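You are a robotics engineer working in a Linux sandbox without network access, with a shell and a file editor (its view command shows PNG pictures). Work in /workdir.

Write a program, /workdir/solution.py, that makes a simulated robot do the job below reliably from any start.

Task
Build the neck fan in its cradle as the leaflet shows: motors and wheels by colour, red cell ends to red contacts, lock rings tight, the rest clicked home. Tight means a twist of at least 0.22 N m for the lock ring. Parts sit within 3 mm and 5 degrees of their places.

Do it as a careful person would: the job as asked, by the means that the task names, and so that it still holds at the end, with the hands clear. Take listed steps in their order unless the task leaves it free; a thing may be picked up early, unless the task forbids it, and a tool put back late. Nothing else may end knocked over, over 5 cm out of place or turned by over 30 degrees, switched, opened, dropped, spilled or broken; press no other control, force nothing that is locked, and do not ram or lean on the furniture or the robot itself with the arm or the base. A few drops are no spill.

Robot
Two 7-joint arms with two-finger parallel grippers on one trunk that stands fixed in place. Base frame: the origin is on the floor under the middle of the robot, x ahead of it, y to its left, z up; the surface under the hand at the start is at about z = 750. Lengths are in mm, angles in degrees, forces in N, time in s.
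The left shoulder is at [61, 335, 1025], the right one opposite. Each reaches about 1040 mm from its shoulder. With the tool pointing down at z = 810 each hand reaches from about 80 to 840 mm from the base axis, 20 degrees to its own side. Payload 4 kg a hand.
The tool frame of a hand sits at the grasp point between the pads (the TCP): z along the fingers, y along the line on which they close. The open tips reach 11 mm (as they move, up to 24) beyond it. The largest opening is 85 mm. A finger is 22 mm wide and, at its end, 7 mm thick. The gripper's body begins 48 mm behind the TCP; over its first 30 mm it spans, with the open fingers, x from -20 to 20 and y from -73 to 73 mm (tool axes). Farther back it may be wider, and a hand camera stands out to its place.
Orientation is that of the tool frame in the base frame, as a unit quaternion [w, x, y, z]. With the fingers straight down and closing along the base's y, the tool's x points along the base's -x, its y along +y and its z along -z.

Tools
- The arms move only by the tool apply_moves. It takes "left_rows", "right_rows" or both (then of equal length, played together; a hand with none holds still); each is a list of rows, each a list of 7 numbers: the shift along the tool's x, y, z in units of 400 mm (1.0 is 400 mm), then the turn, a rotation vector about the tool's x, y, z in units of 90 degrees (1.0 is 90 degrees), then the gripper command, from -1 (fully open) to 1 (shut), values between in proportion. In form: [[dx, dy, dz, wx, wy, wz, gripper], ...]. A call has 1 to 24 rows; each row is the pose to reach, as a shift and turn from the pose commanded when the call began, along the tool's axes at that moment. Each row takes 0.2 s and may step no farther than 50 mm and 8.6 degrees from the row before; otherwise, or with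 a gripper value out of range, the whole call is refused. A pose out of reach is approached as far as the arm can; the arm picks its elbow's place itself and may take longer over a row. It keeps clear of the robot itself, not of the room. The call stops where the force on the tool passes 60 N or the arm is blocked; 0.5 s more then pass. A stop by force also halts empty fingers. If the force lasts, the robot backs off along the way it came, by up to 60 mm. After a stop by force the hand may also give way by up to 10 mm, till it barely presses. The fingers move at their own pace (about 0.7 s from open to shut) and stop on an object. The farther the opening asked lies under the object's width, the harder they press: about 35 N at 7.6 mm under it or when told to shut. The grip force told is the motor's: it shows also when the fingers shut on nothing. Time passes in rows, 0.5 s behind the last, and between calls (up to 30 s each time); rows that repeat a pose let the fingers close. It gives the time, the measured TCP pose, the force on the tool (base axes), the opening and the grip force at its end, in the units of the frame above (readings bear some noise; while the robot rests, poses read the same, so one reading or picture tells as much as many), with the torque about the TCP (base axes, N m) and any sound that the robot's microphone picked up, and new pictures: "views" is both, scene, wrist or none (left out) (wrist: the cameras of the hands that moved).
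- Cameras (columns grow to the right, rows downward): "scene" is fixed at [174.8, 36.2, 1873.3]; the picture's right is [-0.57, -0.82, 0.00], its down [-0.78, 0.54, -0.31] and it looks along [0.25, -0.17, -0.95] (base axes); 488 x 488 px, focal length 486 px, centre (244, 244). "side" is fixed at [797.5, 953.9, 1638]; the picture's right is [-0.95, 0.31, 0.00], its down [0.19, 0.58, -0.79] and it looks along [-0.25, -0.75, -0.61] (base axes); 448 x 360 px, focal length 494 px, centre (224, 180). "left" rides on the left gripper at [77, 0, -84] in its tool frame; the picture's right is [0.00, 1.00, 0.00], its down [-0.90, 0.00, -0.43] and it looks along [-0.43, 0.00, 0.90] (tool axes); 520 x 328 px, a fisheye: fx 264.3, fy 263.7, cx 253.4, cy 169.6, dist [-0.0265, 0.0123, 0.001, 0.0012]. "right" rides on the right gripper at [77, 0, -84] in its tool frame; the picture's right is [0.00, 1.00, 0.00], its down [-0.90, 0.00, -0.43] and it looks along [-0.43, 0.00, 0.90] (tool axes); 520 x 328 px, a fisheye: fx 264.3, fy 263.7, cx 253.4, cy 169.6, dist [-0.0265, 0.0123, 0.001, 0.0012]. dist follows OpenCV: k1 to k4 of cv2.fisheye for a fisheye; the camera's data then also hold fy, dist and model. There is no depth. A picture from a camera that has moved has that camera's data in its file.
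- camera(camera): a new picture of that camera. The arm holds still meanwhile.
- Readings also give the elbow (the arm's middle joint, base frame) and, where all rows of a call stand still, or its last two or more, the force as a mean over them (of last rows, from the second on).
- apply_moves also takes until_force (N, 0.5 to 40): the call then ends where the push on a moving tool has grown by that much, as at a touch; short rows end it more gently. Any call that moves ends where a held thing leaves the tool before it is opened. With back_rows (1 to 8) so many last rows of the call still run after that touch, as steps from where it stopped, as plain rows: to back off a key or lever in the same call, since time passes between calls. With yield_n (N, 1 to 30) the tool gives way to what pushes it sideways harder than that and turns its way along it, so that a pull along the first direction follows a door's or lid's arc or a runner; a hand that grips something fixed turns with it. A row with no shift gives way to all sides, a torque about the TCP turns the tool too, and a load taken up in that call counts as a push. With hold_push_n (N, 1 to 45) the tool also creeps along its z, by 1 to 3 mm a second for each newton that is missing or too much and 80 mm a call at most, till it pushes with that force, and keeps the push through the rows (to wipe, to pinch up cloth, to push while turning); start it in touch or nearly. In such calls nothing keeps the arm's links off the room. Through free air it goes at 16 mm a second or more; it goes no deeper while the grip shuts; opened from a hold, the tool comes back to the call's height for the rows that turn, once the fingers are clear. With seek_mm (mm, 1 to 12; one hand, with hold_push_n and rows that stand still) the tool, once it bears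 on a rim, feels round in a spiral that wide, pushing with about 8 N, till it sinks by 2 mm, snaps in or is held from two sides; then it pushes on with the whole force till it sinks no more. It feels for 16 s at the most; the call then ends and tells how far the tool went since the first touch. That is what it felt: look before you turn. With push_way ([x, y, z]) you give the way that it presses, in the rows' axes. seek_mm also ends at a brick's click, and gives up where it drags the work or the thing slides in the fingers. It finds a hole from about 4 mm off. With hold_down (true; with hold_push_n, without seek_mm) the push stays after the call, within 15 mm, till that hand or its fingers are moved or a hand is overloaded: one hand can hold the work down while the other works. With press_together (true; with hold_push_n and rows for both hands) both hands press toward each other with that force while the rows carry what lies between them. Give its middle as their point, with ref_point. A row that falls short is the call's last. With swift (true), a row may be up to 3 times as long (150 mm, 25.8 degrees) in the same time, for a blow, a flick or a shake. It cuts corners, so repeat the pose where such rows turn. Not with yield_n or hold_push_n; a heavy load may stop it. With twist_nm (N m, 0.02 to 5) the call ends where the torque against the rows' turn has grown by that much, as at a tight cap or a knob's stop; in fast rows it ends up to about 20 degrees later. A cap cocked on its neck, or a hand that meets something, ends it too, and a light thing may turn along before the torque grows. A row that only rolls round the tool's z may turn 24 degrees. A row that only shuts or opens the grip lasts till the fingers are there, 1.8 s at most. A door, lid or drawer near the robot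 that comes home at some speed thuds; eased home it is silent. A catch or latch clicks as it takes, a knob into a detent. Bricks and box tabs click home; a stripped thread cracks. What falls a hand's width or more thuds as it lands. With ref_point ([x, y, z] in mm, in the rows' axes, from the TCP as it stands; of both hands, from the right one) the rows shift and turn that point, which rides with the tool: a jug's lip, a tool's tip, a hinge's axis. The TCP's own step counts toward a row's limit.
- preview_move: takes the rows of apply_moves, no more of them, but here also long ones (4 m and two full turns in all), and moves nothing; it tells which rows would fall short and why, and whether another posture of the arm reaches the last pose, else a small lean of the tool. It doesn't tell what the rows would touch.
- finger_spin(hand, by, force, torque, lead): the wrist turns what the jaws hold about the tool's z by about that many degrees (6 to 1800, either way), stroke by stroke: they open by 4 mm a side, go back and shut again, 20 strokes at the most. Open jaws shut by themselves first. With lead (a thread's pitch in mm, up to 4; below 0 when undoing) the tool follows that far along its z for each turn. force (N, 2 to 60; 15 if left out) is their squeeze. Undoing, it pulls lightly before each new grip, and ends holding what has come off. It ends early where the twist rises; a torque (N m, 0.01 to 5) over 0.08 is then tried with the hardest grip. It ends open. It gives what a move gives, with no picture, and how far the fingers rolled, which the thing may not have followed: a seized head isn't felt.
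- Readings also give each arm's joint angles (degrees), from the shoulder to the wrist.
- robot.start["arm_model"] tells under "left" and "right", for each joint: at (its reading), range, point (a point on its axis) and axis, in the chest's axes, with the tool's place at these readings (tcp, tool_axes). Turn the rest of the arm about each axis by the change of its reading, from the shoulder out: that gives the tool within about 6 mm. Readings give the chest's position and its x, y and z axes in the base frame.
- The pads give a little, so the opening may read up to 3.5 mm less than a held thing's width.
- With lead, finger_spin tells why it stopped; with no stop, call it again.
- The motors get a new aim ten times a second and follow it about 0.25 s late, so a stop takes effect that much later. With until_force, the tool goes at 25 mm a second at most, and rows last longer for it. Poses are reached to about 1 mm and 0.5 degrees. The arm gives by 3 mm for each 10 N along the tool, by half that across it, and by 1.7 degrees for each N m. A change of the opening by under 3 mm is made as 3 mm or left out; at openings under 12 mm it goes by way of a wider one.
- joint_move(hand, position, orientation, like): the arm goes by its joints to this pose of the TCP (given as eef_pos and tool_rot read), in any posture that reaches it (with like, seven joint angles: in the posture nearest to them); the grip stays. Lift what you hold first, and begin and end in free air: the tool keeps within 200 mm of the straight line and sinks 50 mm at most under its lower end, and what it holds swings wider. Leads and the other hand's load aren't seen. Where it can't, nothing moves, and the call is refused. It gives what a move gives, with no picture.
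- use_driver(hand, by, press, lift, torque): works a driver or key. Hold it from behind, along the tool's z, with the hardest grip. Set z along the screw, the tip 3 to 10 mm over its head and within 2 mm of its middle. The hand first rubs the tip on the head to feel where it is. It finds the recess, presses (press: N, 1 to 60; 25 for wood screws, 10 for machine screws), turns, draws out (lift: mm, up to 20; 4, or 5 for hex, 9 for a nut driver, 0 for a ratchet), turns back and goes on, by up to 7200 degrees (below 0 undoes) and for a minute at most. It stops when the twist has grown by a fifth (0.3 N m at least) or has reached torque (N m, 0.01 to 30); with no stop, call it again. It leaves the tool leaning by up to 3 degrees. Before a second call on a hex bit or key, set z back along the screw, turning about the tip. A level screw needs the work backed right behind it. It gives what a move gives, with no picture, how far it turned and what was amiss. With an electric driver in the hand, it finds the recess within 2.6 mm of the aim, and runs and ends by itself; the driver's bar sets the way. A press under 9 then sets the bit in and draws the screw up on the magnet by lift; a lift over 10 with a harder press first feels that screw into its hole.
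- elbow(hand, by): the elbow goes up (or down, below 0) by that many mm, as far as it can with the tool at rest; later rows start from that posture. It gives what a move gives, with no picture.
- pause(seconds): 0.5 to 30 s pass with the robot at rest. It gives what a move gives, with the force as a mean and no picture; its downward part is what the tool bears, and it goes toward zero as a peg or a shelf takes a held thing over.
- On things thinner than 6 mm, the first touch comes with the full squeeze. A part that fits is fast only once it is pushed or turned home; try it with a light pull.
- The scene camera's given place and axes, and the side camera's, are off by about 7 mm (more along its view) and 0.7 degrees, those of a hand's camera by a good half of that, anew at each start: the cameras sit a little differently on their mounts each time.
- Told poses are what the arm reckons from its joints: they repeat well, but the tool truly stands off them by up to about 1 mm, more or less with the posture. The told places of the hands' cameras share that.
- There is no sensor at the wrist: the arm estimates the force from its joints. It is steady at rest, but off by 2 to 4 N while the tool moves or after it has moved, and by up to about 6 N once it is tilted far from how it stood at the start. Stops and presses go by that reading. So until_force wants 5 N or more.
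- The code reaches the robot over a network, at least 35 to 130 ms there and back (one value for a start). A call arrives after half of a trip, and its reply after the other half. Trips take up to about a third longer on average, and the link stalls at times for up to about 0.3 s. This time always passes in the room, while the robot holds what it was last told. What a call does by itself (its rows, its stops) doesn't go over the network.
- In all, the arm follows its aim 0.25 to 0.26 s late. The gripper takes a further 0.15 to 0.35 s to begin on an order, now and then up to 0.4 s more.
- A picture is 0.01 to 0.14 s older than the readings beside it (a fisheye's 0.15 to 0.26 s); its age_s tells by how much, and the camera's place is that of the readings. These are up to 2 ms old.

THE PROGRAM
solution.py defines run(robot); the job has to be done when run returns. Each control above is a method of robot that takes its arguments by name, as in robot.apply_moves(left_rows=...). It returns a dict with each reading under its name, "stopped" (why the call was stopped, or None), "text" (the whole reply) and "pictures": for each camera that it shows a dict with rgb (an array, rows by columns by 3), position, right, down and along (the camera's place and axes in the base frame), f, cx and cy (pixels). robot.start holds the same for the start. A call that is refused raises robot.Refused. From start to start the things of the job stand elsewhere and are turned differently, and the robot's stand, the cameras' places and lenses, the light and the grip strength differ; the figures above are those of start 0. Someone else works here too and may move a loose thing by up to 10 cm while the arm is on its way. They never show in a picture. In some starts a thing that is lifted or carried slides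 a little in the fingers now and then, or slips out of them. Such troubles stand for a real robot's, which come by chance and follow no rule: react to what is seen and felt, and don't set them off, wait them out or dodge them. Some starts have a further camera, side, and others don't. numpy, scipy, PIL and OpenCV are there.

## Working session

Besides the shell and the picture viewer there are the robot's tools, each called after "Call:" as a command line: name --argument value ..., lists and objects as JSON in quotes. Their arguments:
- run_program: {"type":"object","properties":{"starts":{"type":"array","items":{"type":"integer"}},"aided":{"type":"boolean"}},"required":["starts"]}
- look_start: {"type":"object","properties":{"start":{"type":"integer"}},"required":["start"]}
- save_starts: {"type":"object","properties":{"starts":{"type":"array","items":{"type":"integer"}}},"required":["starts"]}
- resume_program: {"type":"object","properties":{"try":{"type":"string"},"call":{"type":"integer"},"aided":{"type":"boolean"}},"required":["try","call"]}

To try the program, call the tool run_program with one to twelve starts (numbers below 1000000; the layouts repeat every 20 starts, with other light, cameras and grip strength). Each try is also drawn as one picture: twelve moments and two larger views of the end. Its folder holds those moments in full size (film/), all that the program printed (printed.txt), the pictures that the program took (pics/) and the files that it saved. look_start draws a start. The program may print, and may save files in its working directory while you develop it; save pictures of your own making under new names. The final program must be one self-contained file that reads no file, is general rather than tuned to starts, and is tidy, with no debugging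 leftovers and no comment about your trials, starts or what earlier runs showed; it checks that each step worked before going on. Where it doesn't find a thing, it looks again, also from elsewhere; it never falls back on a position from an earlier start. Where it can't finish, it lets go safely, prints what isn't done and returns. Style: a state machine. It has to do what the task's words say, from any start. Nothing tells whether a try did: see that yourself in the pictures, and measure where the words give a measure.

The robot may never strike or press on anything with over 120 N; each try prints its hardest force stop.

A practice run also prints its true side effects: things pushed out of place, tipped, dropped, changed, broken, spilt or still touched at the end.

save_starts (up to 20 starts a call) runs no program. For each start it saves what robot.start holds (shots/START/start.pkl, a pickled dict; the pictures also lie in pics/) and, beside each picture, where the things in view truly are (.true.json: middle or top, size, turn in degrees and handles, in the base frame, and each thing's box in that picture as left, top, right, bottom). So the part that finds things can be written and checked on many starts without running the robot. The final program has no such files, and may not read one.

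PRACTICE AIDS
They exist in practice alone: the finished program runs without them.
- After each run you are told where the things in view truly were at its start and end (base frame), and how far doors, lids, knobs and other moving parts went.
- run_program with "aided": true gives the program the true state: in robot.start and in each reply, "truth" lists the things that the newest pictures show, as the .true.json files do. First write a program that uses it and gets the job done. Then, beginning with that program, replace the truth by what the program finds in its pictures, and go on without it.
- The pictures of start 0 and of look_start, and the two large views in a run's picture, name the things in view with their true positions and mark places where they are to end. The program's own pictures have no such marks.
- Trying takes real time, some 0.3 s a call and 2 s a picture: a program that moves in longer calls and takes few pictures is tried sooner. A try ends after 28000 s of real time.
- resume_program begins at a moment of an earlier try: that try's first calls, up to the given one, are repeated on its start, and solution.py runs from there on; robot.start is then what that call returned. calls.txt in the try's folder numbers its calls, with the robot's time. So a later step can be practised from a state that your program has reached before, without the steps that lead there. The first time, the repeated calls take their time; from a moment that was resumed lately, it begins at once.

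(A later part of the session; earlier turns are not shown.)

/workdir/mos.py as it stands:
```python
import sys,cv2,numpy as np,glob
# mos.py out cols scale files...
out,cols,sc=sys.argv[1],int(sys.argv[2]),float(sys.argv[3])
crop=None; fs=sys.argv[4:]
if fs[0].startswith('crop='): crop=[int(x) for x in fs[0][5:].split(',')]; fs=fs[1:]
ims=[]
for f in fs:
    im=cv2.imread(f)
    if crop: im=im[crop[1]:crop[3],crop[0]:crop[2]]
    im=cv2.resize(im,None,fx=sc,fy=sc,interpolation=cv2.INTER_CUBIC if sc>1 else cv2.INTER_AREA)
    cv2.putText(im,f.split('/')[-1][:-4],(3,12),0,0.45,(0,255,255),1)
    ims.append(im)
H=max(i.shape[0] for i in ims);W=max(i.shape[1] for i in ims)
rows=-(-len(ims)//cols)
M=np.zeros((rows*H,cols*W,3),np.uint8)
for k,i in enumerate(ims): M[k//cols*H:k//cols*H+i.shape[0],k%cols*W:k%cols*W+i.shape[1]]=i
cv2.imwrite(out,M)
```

```bash
cd /workdir; cut -c1-330 runs/004_start0/printed.txt | sed 's/joints allow a turn about the tool.s z of/turn/' | head -42; P=runs/004_start0/pics; ls $P | grep png | tr '\n' ' '
```

```text
== board
 t=5.8 left [389.6, 362.0, 799.9] [0.   0.23 0.34] F [0.5, -0.2, -0.2] T [0.03, 0.17, -0.12] op 85.2 gf 0.2 stop None ["left turn: [60.0, -360.0]"]
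 t=10.2 left [369.2, 398.8, 799.9] [1.000e-02 2.600e-01 5.805e+01] F [-0.9, 0.2, 0.2] T [-0.2, -0.06, -0.16] op 85.2 gf 0.0 stop None ["left turn: [110.0, -360.0]"]
 t=15.5 left [307.6, 385.0, 800.3] [-3.0000e-02  1.1000e-01  1.4795e+02] F [0.4, 0.8, -0.7] T [-0.1, -0.06, -0.15] op 85.2 gf 0.1 stop None ["left turn: [210.0, -300.0]"]
look t=18.3 left [343.0, 362.0, 801.1] [-9.0000e-02 -3.5040e+01  1.4787e+02] F [0.7, 0.3, -0.5] T [-0.25, -0.07, -0.21] op 85.2 gf 0.2 stop None ["left turn: [220.0, -280.0]"]
== ring
 t=27.8 left [536.1, 354.6, 799.8] [8.000e-02 2.400e-01 9.016e+01] F [-0.4, 0.6, 0.9] T [-0.17, -0.17, -0.03] op 85.2 gf 0.2 stop None ["left turn: [130.0, -320.0]"]
 t=33.1 left [580.7, 309.2, 799.7] [0.34 0.23 0.23] F [0.4, -0.1, 0.9] T [-0.27, 0.01, -0.04] op 85.2 gf 0.1 stop None ["left turn: [40.0, -360.0]"]
look t=37.2 left [538.6, 308.8, 802.3] [  0.3  -35.02  -0.58] F [-0.3, -0.1, 1.6] T [-0.13, 0.11, -0.04] op 85.2 gf 0.0 stop None ["left turn: [110.0, -360.0]"]
== grille
 t=45.4 left [647.1, 263.7, 799.8] [-0.32  0.16 90.32] F [0.2, -0.4, 0.4] T [-0.1, -0.14, -0.26] op 85.2 gf 0.1 stop None ["left turn: [260.0, -120.0]"]
 t=50.5 left [691.3, 219.1, 799.1] [0.12 0.11 0.57] F [0.7, 0.4, 0.2] T [-0.28, 0.15, -0.15] op 85.2 gf 0.0 stop None ["left turn: [180.0, -190.0]"]
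look t=53.9 left [650.3, 219.6, 802.7] [ -0.23 -35.02  -0.41] F [-0.7, -0.1, 1.4] T [0.09, 0.04, -0.43] op 85.2 gf 0.1 stop None ["left turn: [150.0, -360.0]"]
== armcover
 t=60.8 left [440.9, 219.2, 799.5] [ 0.18  0.44 71.7 ] F [0.0, -0.4, 0.0] T [-0.07, 0.03, -0.17] op 85.2 gf 0.0 stop None ["left turn: [250.0, -150.0]"]
 t=66.0 left [470.6, 161.7, 799.2] [  0.06   0.36 -17.83] F [0.2, 0.6, -0.6] T [-0.18, -0.01, -0.13] op 85.2 gf 0.0 stop None ["left turn: [170.0, -230.0]"]
look t=70.5 left [429.4, 175.5, 804.4] [  0.16 -33.03 -17.93] F [-0.6, 0.0, 0.4] T [-0.05, -0.04, -0.22] op 85.2 gf 0.1 stop None ["left turn: [130.0, -250.0]"]
== bluewheel
 t=78.2 left [527.1, 117.2, 800.4] [-8.000e-02 -2.400e-01  8.984e+01] F [-0.3, 0.0, 0.1] T [-0.03, -0.1, -0.14] op 85.2 gf 0.0 stop None ["left turn: [160.0, -290.0]"]
 t=83.7 left [571.1, 72.4, 800.2] [0.34 0.23 0.46] F [0.0, 0.4, -0.3] T [-0.24, -0.12, -0.26] op 85.2 gf 0.0 stop None ["left turn: [60.0, -360.0]"]
look t=87.0 left [528.2, 71.2, 802.0] [ -0.45 -34.55  -0.1 ] F [-0.2, -0.3, 0.5] T [0.11, 0.08, -0.12] op 85.2 gf 0.1 stop None ["left turn: [130.0, -230.0]"]
== bluemotor
 t=97.4 right [372.2, -83.9, 799.6] [ 8.000e-02  8.000e-02 -8.984e+01] F [0.7, 1.4, 0.4] T [-0.08, 0.16, 0.08] op 85.2 gf 0.0 stop None ["right turn: [290.0, -190.0]"]
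 t=102.7 right [417.9, -38.6, 799.4] [-0.11  0.11  0.34] F [0.0, 0.9, 2.9] T [-0.15, -0.09, -0.01] op 85.2 gf 0.0 stop None ["right turn: [360.0, -90.0]"]
look t=106.1 right [374.9, -39.4, 802.6] [-3.60e-01 -3.48e+01 -1.00e-02] F [2.1, 2.3, 1.4] T [-0.05, 0.42, -0.26] op 85.2 gf 0.1 stop None ["right turn: [200.0, -150.0]"]
== redwheel
 t=115.2 right [364.3, -514.8, 799.9] [-2.400e-01  8.000e-02 -9.032e+01] F [0.6, 1.4, 1.5] T [-0.08, 0.09, 0.02] op 85.2 gf 0.1 stop None ["right turn: [360.0, -120.0]"]
 t=120.5 right [409.5, -469.5, 799.5] [-0.23  0.    0.57] F [0.2, 0.9, -0.1] T [-0.06, -0.09, 0.05] op 85.2 gf 0.1 stop None ["right turn: [360.0, -40.0]"]
look t=124.5 right [367.0, -471.5, 814.1] [  0.34 -24.13   0.04] F [-2.0, 1.4, 1.2] T [-0.09, -0.12, -0.2] op 85.2 gf 0.1 stop None ['right hand out of reach, approached as far as the arm can: row 4 (row 4: joint 4, 7 at its end (1 is at the shoulder); short by 5.0 mm and 4.0 degrees)', "right joints allow a turn about the tool'
== swcover
 t=130.3 right [420.5, -622.8, 799.5] [  0.17   0.19 -40.86] F [-0.3, -0.1, -2.0] T [0.09, -0.12, 0.16] op 85.2 gf 0.0 stop None ["right turn: [360.0, -50.0]"]
 t=136.8 right [385.0, -589.0, 839.6] [ 0.45 -0.09 23.65] F [0.1, 0.5, 0.4] T [0.03, -0.1, 0.2] op 85.2 gf 0.0 stop stopped in row 1 (right hand): the arm was blocked (upper arm on something outside); the commanded pose is now the measured one ["right turn: [360.0, 0.0]", 'the right upper arm
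look t=141.2 right [384.4, -591.2, 842.7] [-0.58  0.   23.43] F [1.1, 1.7, 0.5] T [-0.15, 0.12, 0.03] op 85.2 gf 0.2 stop stopped in row 1 (right hand): the arm was blocked (upper arm on something outside); the commanded pose is now the measured one ['right hand out of reach, approached as far as the arm can: row 1 (row 1: joint
look t=148.2 right [383.6, -589.4, 841.6] [-0.56  0.12 23.43] F [1.2, 0.3, 0.7] T [0.05, 0.13, 0.04] op 85.2 gf 0.1 stop stopped in row 1 (right hand): the arm was blocked (upper arm on something outside); the commanded pose is now the measured one ["right turn: [360.0, 0.0]", 'the right uppe
look t=150.4 right [383.5, -589.1, 841.4] [-0.58  0.   23.43] F [0.7, -0.3, 1.5] T [0.14, 0.05, 0.03] op 85.2 gf 0.1 stop stopped in row 1 (right hand): the arm was blocked (upper arm on something outside); the commanded pose is now the measured one ["right turn: [360.0, 0.0]", 'the right upp
look t=152.6 right [383.4, -588.8, 841.1] [-0.58  0.   23.43] F [0.7, -0.5, 0.0] T [0.18, 0.04, -0.01] op 85.2 gf 0.0 stop stopped in row 1 (right hand): the arm was blocked (upper arm on something outside); the commanded pose is now the measured one ["right turn: [360.0, 0.0]", 'the right up
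look t=154.3 right [383.2, -588.6, 840.9] [-0.56  0.12 23.43] F [0.7, -0.5, 0.0] T [0.18, 0.03, 0.0] op 85.2 gf 0.1 stop stopped in row 1 (right hand): the arm was blocked (upper arm on something outside); the commanded pose is now the measured one ["right turn: [360.0, 0.0]", 'the right uppe
look t=156.5 right [383.1, -588.6, 840.9] [-0.56  0.12 23.43] F [0.7, -0.4, -0.1] T [0.17, 0.04, 0.01] op 85.2 gf 0.0 stop stopped in row 1 (right hand): the arm was blocked (upper arm on something outside); the commanded pose is now the measured one ["right turn: [360.0, 0.0]", 'the right up
look t=160.3 right [383.1, -588.6, 840.9] [-0.56  0.12 23.43] F [0.7, -0.4, 0.0] T [0.17, 0.03, 0.01] op 85.2 gf 0.1 stop stopped in row 1 (right hand): the arm was blocked (upper arm on something outside); the commanded pose is now the measured one ["right turn: [360.0, 0.0]", 'the right upp
look t=162.5 right [383.1, -588.6, 840.9] [-0.56  0.12 23.43] F [0.8, -0.4, 0.0] T [0.17, 0.05, 0.02] op 85.2 gf 0.0 stop stopped in row 1 (right hand): the arm was blocked (upper arm on something outside); the commanded pose is now the measured one ["right turn: [360.0, 0.0]", 'the right upp
000_left.png 000_right.png 000_scene.png 000_side.png 006_left.png 010_left.png 015_left.png 019_left.png 026_left.png 031_left.png 034_left.png 041_left.png 046_left.png 049_left.png 055_left.png 060_left.png 064_left.png 071_left.png 076_left.png 079_left.png 087_right.png 092_right.png 095_right.png 102_right.png 106_right.png 110_right.png 116_right.png 121_right.png 124_right.png 129_right.png 131_right.png 133_right.png 136_right.png 138_right.png 140_right.png 143_right.png 
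```

View /workdir/runs/004_start0/film.png

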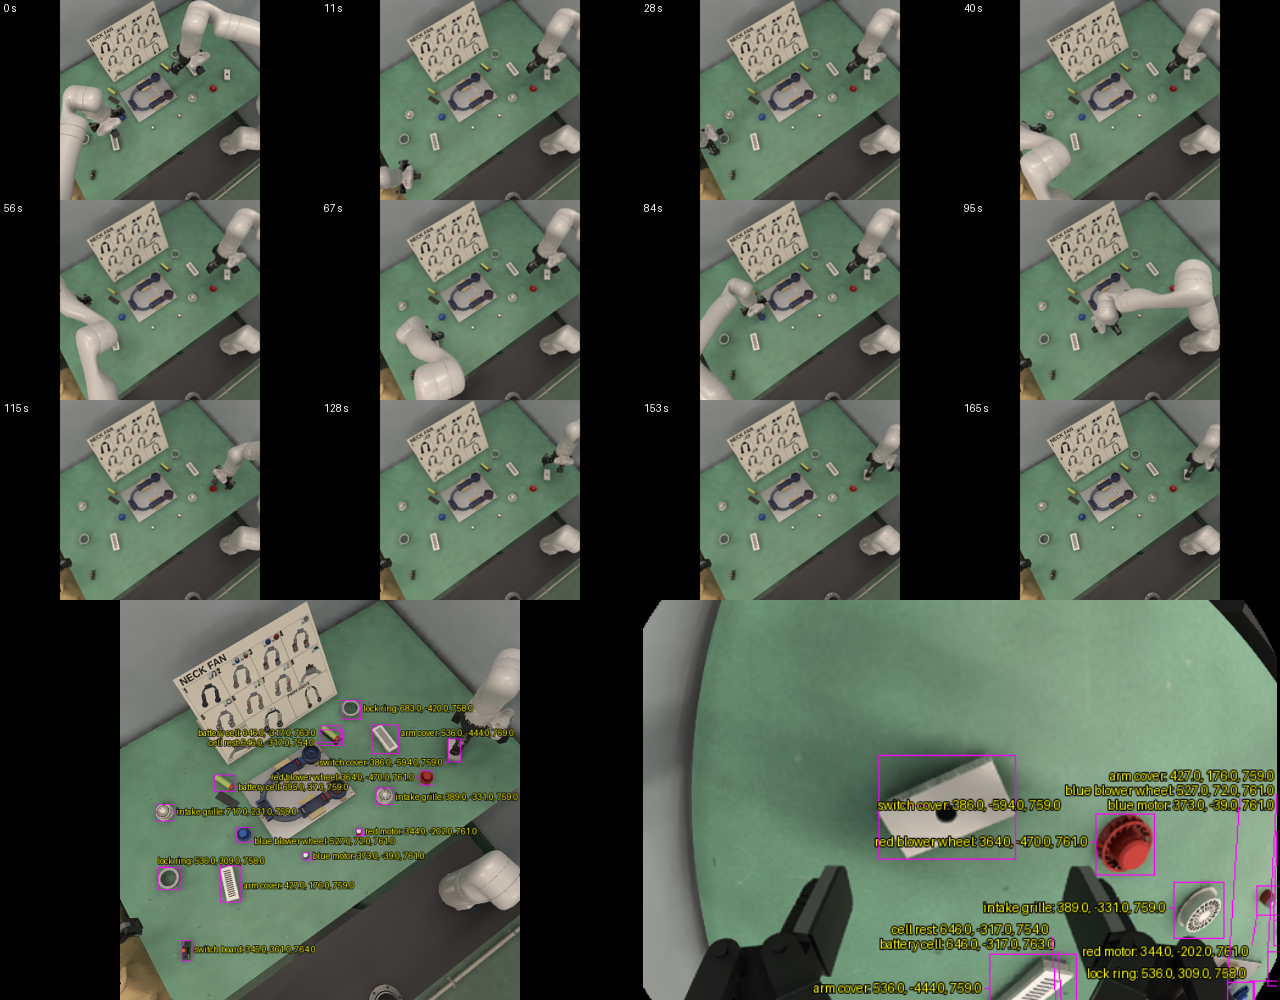

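```bash
cd /workdir; P=runs/004_start0/pics; python3 mos.py v/a.png 4 2 crop=150,50,360,240 $P/006_left.png $P/010_left.png $P/015_left.png $P/019_left.png $P/026_left.png $P/034_left.png $P/071_left.png $P/079_left.png $P/087_right.png $P/095_right.png $P/106_right.png $P/110_right.png;  python3 mos.py v/b.png 3 1.6 crop=110,20,400,260 $P/041_left.png $P/049_left.png $P/055_left.png $P/060_left.png $P/064_left.png $P/116_right.png
```

```text
(no output)
```

View /workdir/v/a.png

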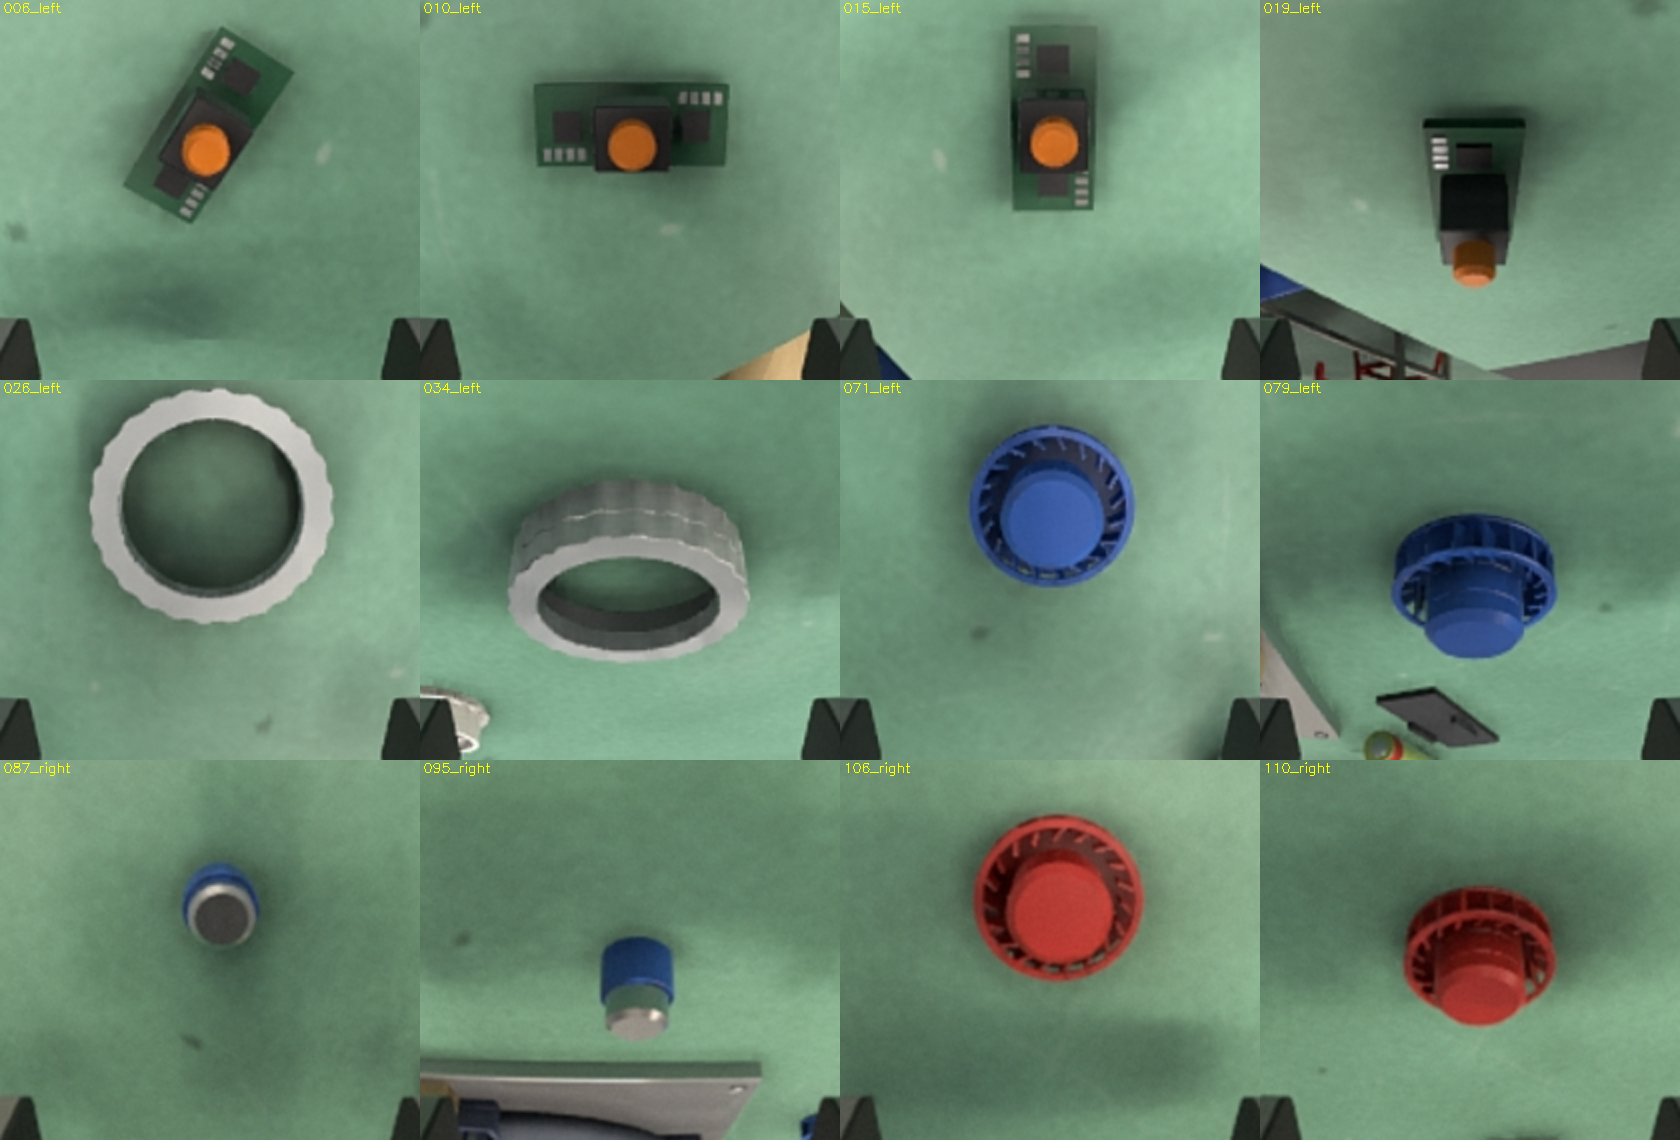

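View /workdir/v/b.png

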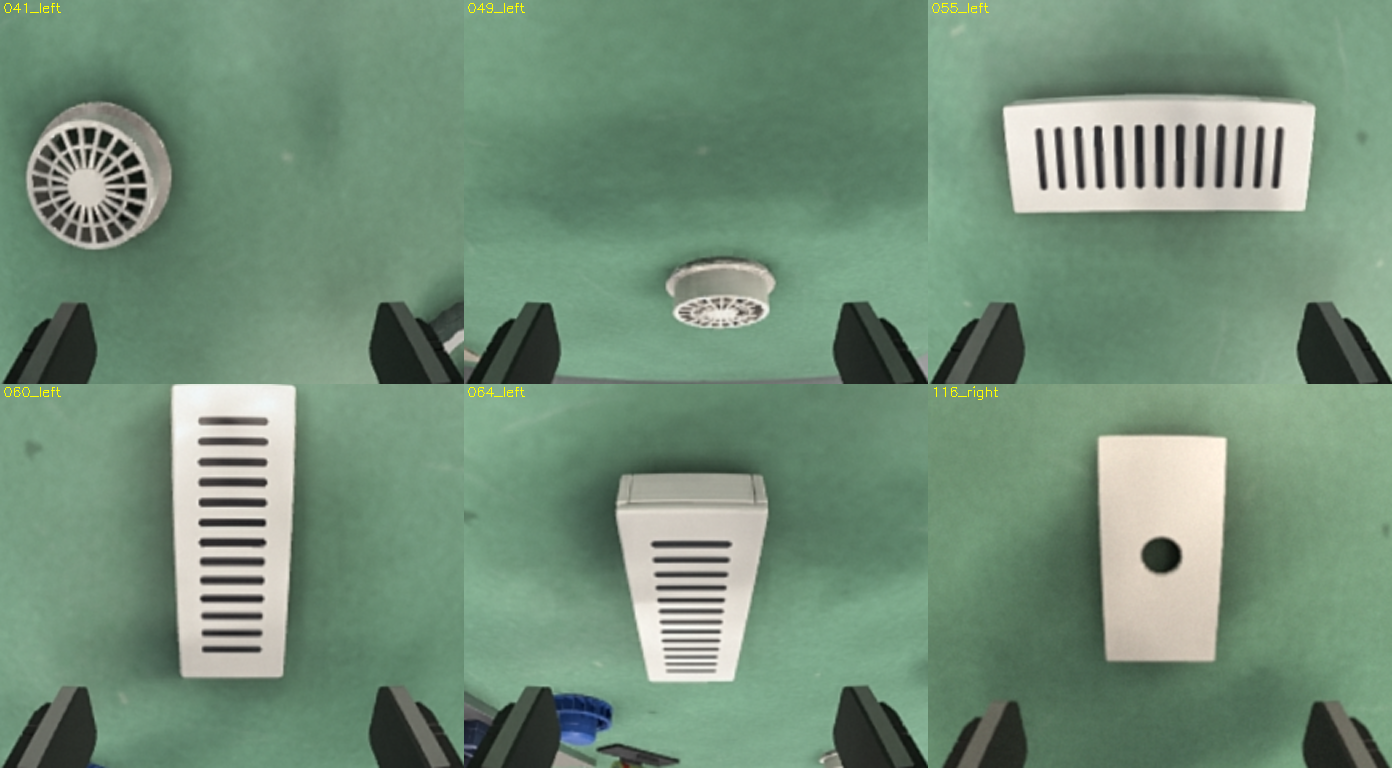

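```bash
cd /workdir
cat > lib0.py <<'E'
import numpy as np, math, pickle
from scipy.spatial.transform import Rotation as Rot
DOWN=np.diag([-1.,1.,-1.])
SH={'left':np.array([60.,330]),'right':np.array([60.,-330])}
def Rz(d): return Rot.from_euler('z',d,degrees=True).as_matrix()
def Ry(d): return Rot.from_euler('y',d,degrees=True).as_matrix()
def Rx(d): return Rot.from_euler('x',d,degrees=True).as_matrix()
def down(yaw=0,pitch=0): return Rz(yaw)@Ry(pitch)@DOWN
def q2R(q): return Rot.from_quat([q[1],q[2],q[3],q[0]]).as_matrix()
def azim(h,p): return math.degrees(math.atan2(p[1]-SH[h][1],p[0]-SH[h][0]))
class Bot:
    def __init__(s,robot):
        s.r=robot; s.last=robot.start; s.g={'left':-1.,'right':-1.}; s.log=[]
        for h in s.g:
            if s.last[h+'_grip_force']>3: s.g[h]=1.
            else: s.g[h]=float(np.clip(1-2*s.last[h+'_opening']/85,-1,1))
    def pos(s,h): return np.array(s.last[h+'_eef_pos'],float)
    def R(s,h): return q2R(s.last[h+'_tool_rot'])
    def yaw(s,h):
        R=s.R(h); y=math.degrees(math.atan2(-R[0,1],R[1,1]))
        q7=s.last[h+'_joint angles'][6]; psi=180-q7 if h=='left' else 180+q7
        ref=azim(h,s.pos(h))+psi
        return y+360*round((ref-y)/360)
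    def call(s,name,**kw):
        r=getattr(s.r,name)(**kw)
        if 'left_eef_pos' in r: s.last=r
        s.log.append((name,kw,r,s.last))
        return r
    def save(s): pickle.dump(s.log,open('log.pkl','wb'))
    def show(s,h,tag='',j=False):
        r=s.last; R=s.R(h)@DOWN
        e=Rot.from_matrix(R).as_euler('xyz',degrees=True)
        extra=[l for l in r['text'].split('\n') if not l.startswith(('left_','right_','chest','time_s','pictures','left joints','right joints','truth'))]
        print(tag,f"t={r['time_s']}",h[0],r[h+'_eef_pos'],[round(float(x),1) for x in e],'F',r[h+'_contact_force'],'T',r[h+'_ft_torque'],'op',r[h+'_opening'],'gf',r[h+'_grip_force'],extra or '',(r[h+'_joint angles'],r[h+'_elbow']) if j else '')
    def move(s,h,p=None,yaw=None,pitch=0,g=None,step=45.,astep=8.,hold=0,views='none',**kw):
        if g is not None: s.g[h]=g
        p=s.pos(h) if p is None else np.array(p,float)
        if yaw is None: yaw=s.yaw(h)
        else:
            a=azim(h,p); yaw=a+(yaw-a)%360
        while True:
            p0,R0,y0=s.pos(h),s.R(h),s.yaw(h)
            tilt0=Rot.from_matrix(Rz(-y0)@R0@DOWN).as_rotvec(); tilt1=np.radians([0,pitch,0])
            n=max(1,math.ceil(np.linalg.norm(p-p0)/step),math.ceil((abs(yaw-y0)+np.degrees(np.linalg.norm(tilt1-tilt0)))/astep))
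            m=min(n,24-hold,20 if abs(yaw-y0)>170 else 24); rows=[]
            for i in range(1,m+1):
                f=i/n; R=Rz(y0+(yaw-y0)*f)@Rot.from_rotvec(tilt0+(tilt1-tilt0)*f).as_matrix()@DOWN
                rows.append([float(x) for x in (*(R0.T@(p-p0)*f/400),*(np.degrees(Rot.from_matrix(R0.T@R).as_rotvec())/90),s.g[h])])
            if m==n: rows+=[rows[-1]]*hold
            r=s.call('apply_moves',**{h+'_rows':rows},views=views if m==n else 'none',**kw)
            if m==n or r['stopped']: return r
    def rel(s,h,d,n=1,hold=0,views='none',**kw):
        d=s.R(h).T@np.array(d,float)/400
        rows=[[float(x) for x in (*(d*(i+1)/n),0,0,0,s.g[h])] for i in range(n)]
        return s.call('apply_moves',**{h+'_rows':rows+[rows[-1]]*hold},views=views,**kw)
    def grip(s,h,op):
        s.g[h]=float(np.clip(1-2*op/85.,-1,1))
        return s.call('apply_moves',**{h+'_rows':[[0,0,0,0,0,0,s.g[h]]]},views='none')
    def pic(s,c): return s.call('camera',camera=c)
E
cat > solution.py <<'E'
import sys; sys.path.insert(0,'/workdir')
from lib0 import *
def run(robot):
    b=Bot(robot); Y=-29
    def view(h,x,y,z,yaw,off=45,pitch=0):
        p=np.array([x,y,z])-down(yaw)@np.array([off,0,0])
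        b.move(h,p,yaw,pitch,hold=2); b.show(h,j=True); b.pic(h)
    b.move('left',[350,450,1000],90); b.show('left',j=True)
    h='right'
    b.move(h,[500,-150,950],-90)
    view(h,550,Y,900,-90,10)
    view(h,480,Y-98,815,-90); view(h,620,Y-98,815,-90); view(h,620,Y,815,-90); view(h,480,Y,815,-90); view(h,550,Y+108,815,-90)
    view(h,550,Y+108,815,0); view(h,620,Y,815,-10);view(h,480,Y,815,-10); view(h,480,Y-98,815,-20)
    view(h,480,Y-98,815,180);view(h,480,Y,815,180);view(h,550,Y+108,815,180)
    view(h,550,Y,900,90,10);view(h,480,Y-98,815,90);view(h,620,Y-98,815,90);view(h,480,Y,815,90)
    view(h,480,Y-98,825,90,0,-35); view(h,480,Y,825,90,0,-35); view(h,550,Y+108,825,90,0,-35)
    view(h,480,Y-98,825,180,0,-35); view(h,480,Y,825,180,0,-35)
    b.move(h,[500,-150,900],180)
    b.move(h,[400,-400,1000],-90)
    h='left'
    view(h,550,Y,900,90,10); view(h,550,Y,900,180,10); view(h,550,Y,900,-90,10); view(h,550,Y,900,20,10)
    b.save()
E
```

```text
(no output)
```

Call:
run_program --starts '[4]' --aided true

```text
start 4: the program ran to its end; ended at 75 s after 57 calls; force stops 0; side effects: none; picture: runs/005_start4/film.png
truly, at the start (base frame, mm): intake grille middle [332.0, -283.0, 759.0], turned 144.0 degrees; intake grille middle [352.0, 13.0, 759.0], turned 127.0 degrees; red motor middle [411.0, -54.0, 761.0], turned -29.0 degrees; blue motor middle [387.0, 135.0, 761.0], turned 42.0 degrees; red blower wheel middle [552.0, -316.0, 761.0], turned -157.0 degrees; blue blower wheel middle [426.0, 225.0, 761.0], turned -45.0 degrees; lock ring middle [672.0, -445.0, 758.0], turned -151.0 degrees; lock ring middle [553.0, 373.0, 758.0], turned 162.0 degrees; battery cell middle [535.0, -186.0, 759.0], turned 96.0 degrees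; battery cell middle [581.0, 163.0, 761.0], turned 49.0 degrees; arm cover middle [653.0, -317.0, 759.0], turned -79.0 degrees; arm cover middle [704.0, 330.0, 759.0], turned -127.0 degrees; switch board middle [407.0, 463.0, 764.0], turned 99.0 degrees; switch cover middle [388.0, -149.0, 759.0], turned -40.0 degrees; cell rest middle [560.0, -215.0, 754.0], turned 0.0 degrees; neck band middle [550.0, -29.0, 772.0], turned 0.0 degrees
truly, at the end (base frame, mm): intake grille middle [332.0, -283.0, 759.0], turned 144.0 degrees; intake grille middle [352.0, 13.0, 759.0], turned 127.0 degrees; red motor middle [411.0, -54.0, 761.0], turned -29.0 degrees; blue motor middle [387.0, 135.0, 761.0], turned 42.0 degrees; red blower wheel middle [552.0, -316.0, 761.0], turned -157.0 degrees; blue blower wheel middle [426.0, 225.0, 761.0], turned -45.0 degrees; lock ring middle [672.0, -445.0, 758.0], turned -151.0 degrees; lock ring middle [553.0, 373.0, 758.0], turned 162.0 degrees; battery cell middle [535.0, -186.0, 759.0], turned 96.0 degrees; battery cell middle [581.0, 163.0, 761.0], turned 49.0 degrees; arm cover middle [653.0, -317.0, 759.0], turned -79.0 degrees; arm cover middle [704.0, 330.0, 759.0], turned -127.0 degrees; switch board middle [407.0, 463.0, 764.0], turned 99.0 degrees; switch cover middle [388.0, -149.0, 759.0], turned -40.0 degrees; neck band middle [550.0, -29.0, 772.0], turned 0.0 degrees; neck fan leaflet middle [789.0, -47.0, 883.0], turned -96.0 degrees
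14.6] [0.2, 0.2, -180.0] F [-2.8, 1.0, -0.6] T [-0.18, -0.45, 0.01] op 85.1 gf 0.1  ([45.9, 52.2, 7.0, 68.3, -6.1, 59.9, -38.6], [294.9, -94.8, 1282.0])
 t=36.8 r [550.3, -19.6, 900.0] [0.2, -0.3, 90.0] F [-0.3, 0.8, -1.3] T [-0.14, -0.01, 0.03] op 85.1 gf 0.0  ([46.4, 45.3, 28.9, 69.8, -21.8, 70.2, -107.4], [272.1, -116.0, 1319.0])
 t=38.4 r [480.1, -82.4, 815.2] [0.2, 0.0, 90.0] F [-2.2, 0.2, 0.4] T [-0.04, -0.3, -0.03] op 85.1 gf 0.1  ([47.2, 41.4, 26.8, 96.7, -23.9, 47.8, -99.8], [255.0, -127.9, 1338.1])
 t=40.1 r [619.7, -81.7, 814.9] [0.2, 0.0, 90.0] F [-1.0, 0.8, 0.2] T [-0.14, -0.35, -0.02] op 85.1 gf 0.1  ([36.0, 54.9, 26.5, 66.2, -24.0, 64.2, -98.9], [344.0, -131.9, 1263.9])
 t=42.0 r [480.2, 16.0, 814.4] [-0.2, 0.0, 90.1] F [-2.1, 1.7, -0.9] T [-0.26, -0.23, 0.08] op 85.1 gf 0.1  ([54.6, 47.1, 26.9, 84.3, -24.0, 54.2, -110.9], [244.0, -80.8, 1309.1])
 t=44.1 r [480.2, -126.9, 825.5] [-0.1, -35.2, 90.0] F [-1.3, 0.8, -1.0] T [0.1, -0.4, 0.09] op 85.1 gf 0.1  ([-3.9, 39.7, -10.4, 111.0, -49.9, 38.4, -51.7], [326.9, -353.9, 1349.0])
 t=45.8 r [480.0, -28.7, 824.3] [-0.0, -34.7, 90.0] F [-0.8, 1.6, -0.7] T [-0.16, -0.36, 0.05] op 85.1 gf 0.1  ([8.4, 41.2, -11.7, 107.5, -53.0, 32.6, -60.8], [333.9, -294.9, 1342.0])
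 t=47.4 r [549.6, 79.1, 825.2] [0.1, -35.0, 90.1] F [-2.0, -1.5, -0.7] T [-0.01, -0.33, -0.17] op 85.1 gf 0.1  ([22.5, 49.4, -4.7, 85.4, -47.3, 39.5, -79.0], [357.0, -213.2, 1299.1])
 t=50.8 r [480.2, -126.7, 824.8] [0.1, -34.9, 179.7] F [-0.9, 0.1, 1.0] T [-0.09, -0.4, 0.06] op 85.1 gf 0.1  ([14.7, 59.8, -9.3, 61.5, -4.2, 91.9, -20.8], [413.1, -243.0, 1237.2])
 t=52.4 r [479.8, -29.2, 825.4] [-0.2, -35.0, -179.8] F [-1.7, -0.4, 1.3] T [0.07, -0.45, 0.09] op 85.1 gf 0.0  ([23.0, 65.4, -10.2, 48.5, -7.5, 97.4, -28.6], [414.0, -186.0, 1201.0])
 t=60.3 l [549.9, -19.7, 901.3] [-0.2, 0.0, 90.2] F [1.3, 1.8, 0.1] T [-0.08, 0.19, -0.13] op 85.1 gf 0.1  ([19.3, 51.7, -37.7, 61.9, 29.9, 75.1, 36.6], [372.0, 227.9, 1288.1])
 t=63.7 l [540.3, -28.4, 900.7] [0.3, -0.2, 179.9] F [0.4, 2.5, -0.5] T [-0.24, 0.08, -0.05] op 85.1 gf 0.1  ([28.9, 47.4, -16.3, 63.1, 12.3, 71.0, -44.1], [333.0, 186.0, 1311.1])
 t=67.1 l [550.1, -39.3, 900.0] [0.3, 0.0, -90.2] F [0.4, 2.3, -0.5] T [-0.36, 0.04, 0.01] op 85.1 gf 0.1  ([39.0, 48.0, 4.5, 59.9, -3.3, 72.0, -124.8], [306.9, 137.2, 1306.0])
 t=75.1 l [559.6, -25.3, 900.8] [0.1, 0.3, 20.0] F [0.4, 0.2, 0.0] T [0.15, -0.03, -0.09] op 85.1 gf 0.0  ([16.5, 56.7, -49.0, 57.9, 39.5, 80.2, 103.0], [397.0, 238.0, 1260.1])
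```

```bash
cd /workdir; ls runs/005_start4; cut -c1-200 runs/005_start4/printed.txt | sed 's/ F .*gf [0-9.]*//' | head -14; cat > cam0.py <<'E'
import numpy as np, cv2, pickle
from scipy.spatial.transform import Rotation as Rot
class View:
    def __init__(s,p,mount=np.zeros(6)):
        s.p=p; s.rgb=p['rgb']; s.set(mount)
    def set(s,m):
        p=s.p; R=np.column_stack([p['right'],p['down'],p['along']]); R=Rot.from_matrix(R).as_matrix()
        s.pos=np.array(p['position'])+R@m[:3]; s.R=R@Rot.from_rotvec(np.radians(m[3:6])).as_matrix()
    def project(s,P):
        p=s.p; Q=(np.asarray(P,float)-s.pos)@s.R
        if 'dist' in p:
            r=np.hypot(Q[...,0],Q[...,1])+1e-9; th=np.arctan2(r,Q[...,2]); k=p['dist']; t2=th*th
            d=th*(1+t2*(k[0]+t2*(k[1]+t2*(k[2]+t2*k[3]))))/r
            return np.stack([p['f']*Q[...,0]*d+p['cx'],p['fy']*Q[...,1]*d+p['cy']],-1)
        return np.stack([p['f']*Q[...,0]/Q[...,2]+p['cx'],p['f']*Q[...,1]/Q[...,2]+p['cy']],-1)
    def ortho(s,c,half,z,res):
        # image: up = +x, left = +y
        xs=c[0]+half[0]-np.arange(int(2*half[0]/res)+1)*res; ys=c[1]+half[1]-np.arange(int(2*half[1]/res)+1)*res
        X,Y=np.meshgrid(xs,ys,indexing='ij'); uv=s.project(np.stack([X,Y,np.full_like(X,z)],-1)).astype(np.float32)
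        return cv2.remap(s.rgb,uv[...,0],uv[...,1],cv2.INTER_CUBIC)
def load(run):
    L=pickle.load(open(run+'/log.pkl','rb')); out=[]
    for name,kw,r,last in L:
        for c,p in r.get('pictures',{}).items(): out.append((c,p,last,r))
    return out
E
python3 - <<'E'
from cam0 import *
from lib0 import q2R
V=load('runs/005_start4')
for c,p,last,r in V[::3]+V[-3:]:
    Rt=q2R(last[c+'_tool_rot']); Rc=np.column_stack([p['right'],p['down'],p['along']])
    print(c,np.round(Rt.T@(p['position']-np.array(last[c+'_eef_pos'])),1),np.round(Rot.from_matrix(Rt.T@Rc).as_euler('zyx',degrees=True),2),p['age_s'])
im=View(V[0][1]).ortho((550,-29),(130,170),758,0.35)
cv2.imwrite('v/a.png',im[...,::-1])
E
```

```text
calls.txt
film
film.png
log.pkl
pics
printed.txt
solution.py
 t=3.2 l [350.0, 450.5, 999.4] [-0.2, 0.0, 90.2]  ([-61.0, 6.8, -42.0, 110.3, 5.1, 64.6, 107.0], [76.2, 373.2, 1442.9])
 t=7.7 r [550.0, -39.1, 901.1] [0.3, 0.2, -89.8]  ([18.2, 44.4, -24.3, 71.4, 18.2, 67.5, 46.9], [339.8, -244.1, 1327.1])
 t=9.5 r [479.4, -171.8, 815.5] [-0.2, -0.0, -90.2]  ([5.2, 38.5, -23.0, 103.5, 21.1, 42.4, 50.3], [318.8, -312.1, 1356.0])
 t=11.3 r [619.7, -172.2, 815.1] [-0.1, -0.1, -90.2]  ([4.2, 52.0, -22.7, 73.3, 20.9, 58.9, 60.0], [390.0, -312.1, 1286.1])
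 t=12.9 r [619.7, -73.8, 814.1] [0.0, 0.0, -89.8]  ([14.7, 56.0, -22.0, 64.1, 20.3, 63.5, 53.4], [397.9, -248.1, 1262.0])
 t=14.7 r [480.0, -74.4, 815.6] [0.0, 0.0, -89.8]  ([17.4, 42.3, -22.2, 94.6, 20.3, 47.1, 41.9], [330.1, -252.0, 1337.0])
 t=16.3 r [550.1, 34.0, 815.0] [0.2, 0.0, -90.3]  ([26.9, 55.0, -21.1, 65.9, 19.6, 62.2, 41.0], [369.1, -179.9, 1267.9])
 t=19.7 r [595.0, 79.3, 814.7] [0.1, 0.1, 0.3]  ([26.0, 67.3, -38.1, 43.8, 35.5, 77.0, 128.4], [410.0, -166.9, 1191.0])
 t=21.5 r [664.4, -37.7, 815.4] [0.1, 0.0, -10.0]  ([14.2, 66.8, -38.0, 44.9, 35.5, 76.5, 129.3], [434.9, -242.1, 1194.0])
 t=23.3 r [524.0, -34.8, 815.7] [-0.3, -0.1, -10.4]  ([12.4, 52.4, -38.2, 80.9, 35.3, 59.0, 111.4], [384.1, -265.0, 1285.1])
 t=24.9 r [523.0, -143.3, 814.6] [0.1, -0.1, -19.8]  ([-0.2, 46.9, -37.1, 92.9, 34.1, 51.8, 110.5], [365.0, -338.0, 1315.1])
 t=30.1 r [435.5, -127.0, 814.5] [-0.2, -0.3, -180.0]  ([31.8, 34.0, 5.5, 108.5, -5.5, 37.8, -22.9], [263.1, -210.1, 1372.9])
 t=31.8 r [434.4, -28.6, 814.9] [0.2, 0.2, -180.0]  ([43.0, 38.8, 6.5, 97.8, -5.6, 43.6, -33.9], [256.9, -154.0, 1352.1])
 t=33.4 r [504.7, 78.8, 814.6] [0.2, 0.2, -180.0]  ([45.9, 52.2, 7.0, 68.3, -6.1, 59.9, -38.6], [294.9, -94.8, 1282.0])
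right [ 77.1   0.8 -85.6] [ 9.007e+01 -2.548e+01  9.000e-02] 0.182
right [ 77.    0.6 -85.7] [ 9.002e+01 -2.554e+01  4.000e-02] 0.204
right [ 76.1  -0.1 -85.7] [ 9.009e+01 -2.548e+01  4.000e-02] 0.19
right [ 76.3   0.1 -85.4] [ 8.999e+01 -2.552e+01  3.000e-02] 0.202
right [ 77.7   0.  -85.5] [ 9.002e+01 -2.554e+01  7.000e-02] 0.183
right [ 76.7  -0.6 -85.6] [ 8.995e+01 -2.544e+01 -7.000e-02] 0.182
right [ 76.   -0.8 -85.4] [ 8.996e+01 -2.556e+01 -7.000e-02] 0.183
right [ 77.1  -0.1 -85.5] [ 8.998e+01 -2.556e+01 -2.000e-02] 0.2
left [ 76.    0.9 -85.4] [ 90.04 -25.51   0.1 ] 0.226
left [ 77.7   0.9 -85.4] [ 9.002e+01 -2.545e+01  8.000e-02] 0.228
left [ 76.    0.9 -85.4] [ 90.04 -25.51   0.1 ] 0.226
left [ 76.5  -1.  -85.4] [ 8.994e+01 -2.547e+01  2.000e-02] 0.225
```

View /workdir/v/a.png

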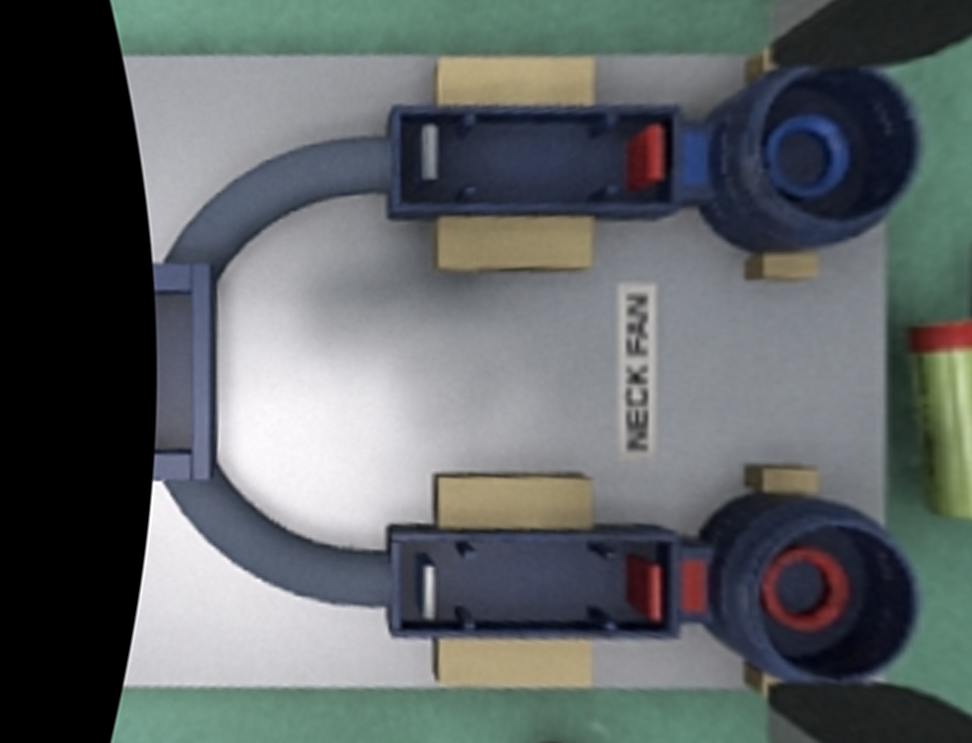

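```bash
cd /workdir; python3 - <<'E'
from cam0 import *
from lib0 import *
np.set_printoptions(suppress=True,linewidth=200)
V=load('runs/005_start4')
for c,p,last,r in V:
    Rt=q2R(last[c+'_tool_rot']); Rc=np.column_stack([p['right'],p['down'],p['along']])
    M=np.array([[0,-0.9026,-0.4305],[1,0,0],[0,-0.4305,0.9026]]); Rt2=Rot.from_matrix(Rc@M.T).as_matrix()
    d=Rt2.T@(p['position']-np.array(last[c+'_eef_pos']))
    print(c[0],np.round(d,2),'tilt in tool',np.round(np.degrees(Rt2.T@[0,0,-1])[:2],2),'base dev',np.round(Rt2@(d-[76.8,0,-85.5]),2), last[c+'_eef_pos'])
print(V[0][3]['text'],V[0][3]['taken'],V[0][3].keys())
E
```

```text
r [ 77.16   0.63 -85.56] tilt in tool [-0.18 -0.26] base dev [0.63 0.36 0.06] [550.0, -39.1, 901.1]
r [ 77.     0.58 -85.79] tilt in tool [0.07 0.09] base dev [0.58 0.2  0.29] [479.4, -171.8, 815.5]
r [ 77.05   0.76 -85.54] tilt in tool [0.1  0.14] base dev [0.76 0.25 0.04] [619.7, -172.2, 815.1]
r [ 76.93   0.55 -85.76] tilt in tool [0.04 0.03] base dev [0.55 0.14 0.26] [619.7, -73.8, 814.1]
r [ 76.87   0.76 -85.33] tilt in tool [ 0.02 -0.01] base dev [ 0.76  0.07 -0.17] [480.0, -74.4, 815.6]
r [ 77.15   0.71 -85.66] tilt in tool [-0.03 -0.26] base dev [0.71 0.35 0.16] [550.1, 34.0, 815.0]
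r [ 76.11  -0.18 -85.72] tilt in tool [-0.14 -0.11] base dev [ 0.69 -0.18  0.22] [595.0, 79.3, 814.7]
r [ 76.45   0.23 -85.53] tilt in tool [ 0.02 -0.04] base dev [0.38 0.17 0.03] [664.4, -37.7, 815.4]
r [ 76.28  -0.25 -85.22] tilt in tool [0.17 0.4 ] base dev [ 0.47 -0.34 -0.28] [524.0, -34.8, 815.7]
r [ 76.31   0.03 -85.46] tilt in tool [ 0.12 -0.1 ] base dev [ 0.48 -0.14 -0.04] [523.0, -143.3, 814.6]
r [ 77.4    0.16 -85.86] tilt in tool [0.27 0.2 ] base dev [ 0.6  -0.16  0.36] [435.5, -127.0, 814.5]
r [ 77.46   0.03 -85.36] tilt in tool [-0.18 -0.19] base dev [ 0.66 -0.03 -0.14] [434.4, -28.6, 814.9]
r [ 77.68  -0.08 -85.54] tilt in tool [-0.19 -0.17] base dev [0.88 0.07 0.05] [504.7, 78.8, 814.6]
r [ 76.72  -0.37 -85.64] tilt in tool [ 0.25 -0.19] base dev [0.37 0.08 0.14] [550.3, -19.6, 900.0]
r [ 76.62  -0.9  -85.49] tilt in tool [-0.01 -0.17] base dev [ 0.9   0.18 -0.02] [480.1, -82.4, 815.2]
r [ 76.78  -0.42 -85.53] tilt in tool [-0.06 -0.21] base dev [0.42 0.02 0.03] [619.7, -81.7, 814.9]
r [ 76.76  -0.74 -85.54] tilt in tool [-0.04  0.12] base dev [0.74 0.04 0.05] [480.2, 16.0, 814.4]
r [ 76.11  -0.67 -85.17] tilt in tool [32.87  0.02] base dev [0.67 0.76 0.13] [480.2, -126.9, 825.5]
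r [ 75.91  -0.67 -85.47] tilt in tool [32.68 -0.02] base dev [0.67 0.75 0.48] [480.0, -28.7, 824.3]
r [ 76.46  -0.7  -85.06] tilt in tool [32.83 -0.04] base dev [ 0.7   0.53 -0.16] [549.6, 79.1, 825.2]
r [ 76.85  -0.22 -85.9 ] tilt in tool [32.82 -0.15] base dev [0.28 0.22 0.3 ] [480.2, -126.7, 824.8]
r [ 76.99  -0.08 -85.6 ] tilt in tool [32.93  0.14] base dev [ 0.21  0.08 -0.03] [479.8, -29.2, 825.4]
l [ 77.42  -0.74 -85.38] tilt in tool [-0.01  0.1 ] base dev [ 0.74 -0.62 -0.12] [549.9, -19.7, 901.3]
l [ 77.73   0.72 -85.35] tilt in tool [ 0.18 -0.27] base dev [ 0.92 -0.72 -0.15] [540.3, -28.4, 900.7]
l [ 75.99   0.69 -85.41] tilt in tool [ 0.01 -0.24] base dev [ 0.69 -0.81 -0.09] [550.1, -39.3, 900.0]
l [ 76.54  -1.04 -85.31] tilt in tool [-0.37 -0.01] base dev [ 0.6  -0.89 -0.19] [559.6, -25.3, 900.8]
taken  dict_keys(['stopped', 'text', 'taken', 'truth', 'pictures'])
```

```bash
cd /workdir; python3 - <<'E'
from cam0 import *
V=load('runs/005_start4')
def g(i,b): 
    im=V[i][1]['rgb'][b[1]:b[3],b[0]:b[2]].astype(np.float32)/255
    return cv2.resize((im**0.6*255).astype(np.uint8),None,fx=2.6,fy=2.6,interpolation=cv2.INTER_CUBIC)
b=(130,70,390,260)
M=np.vstack([np.hstack([g(20,b),g(21,b)]),np.hstack([g(19,b),g(18,b)])])
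cv2.imwrite('v/a.png',M[...,::-1])
E
```

```text
(no output)
```

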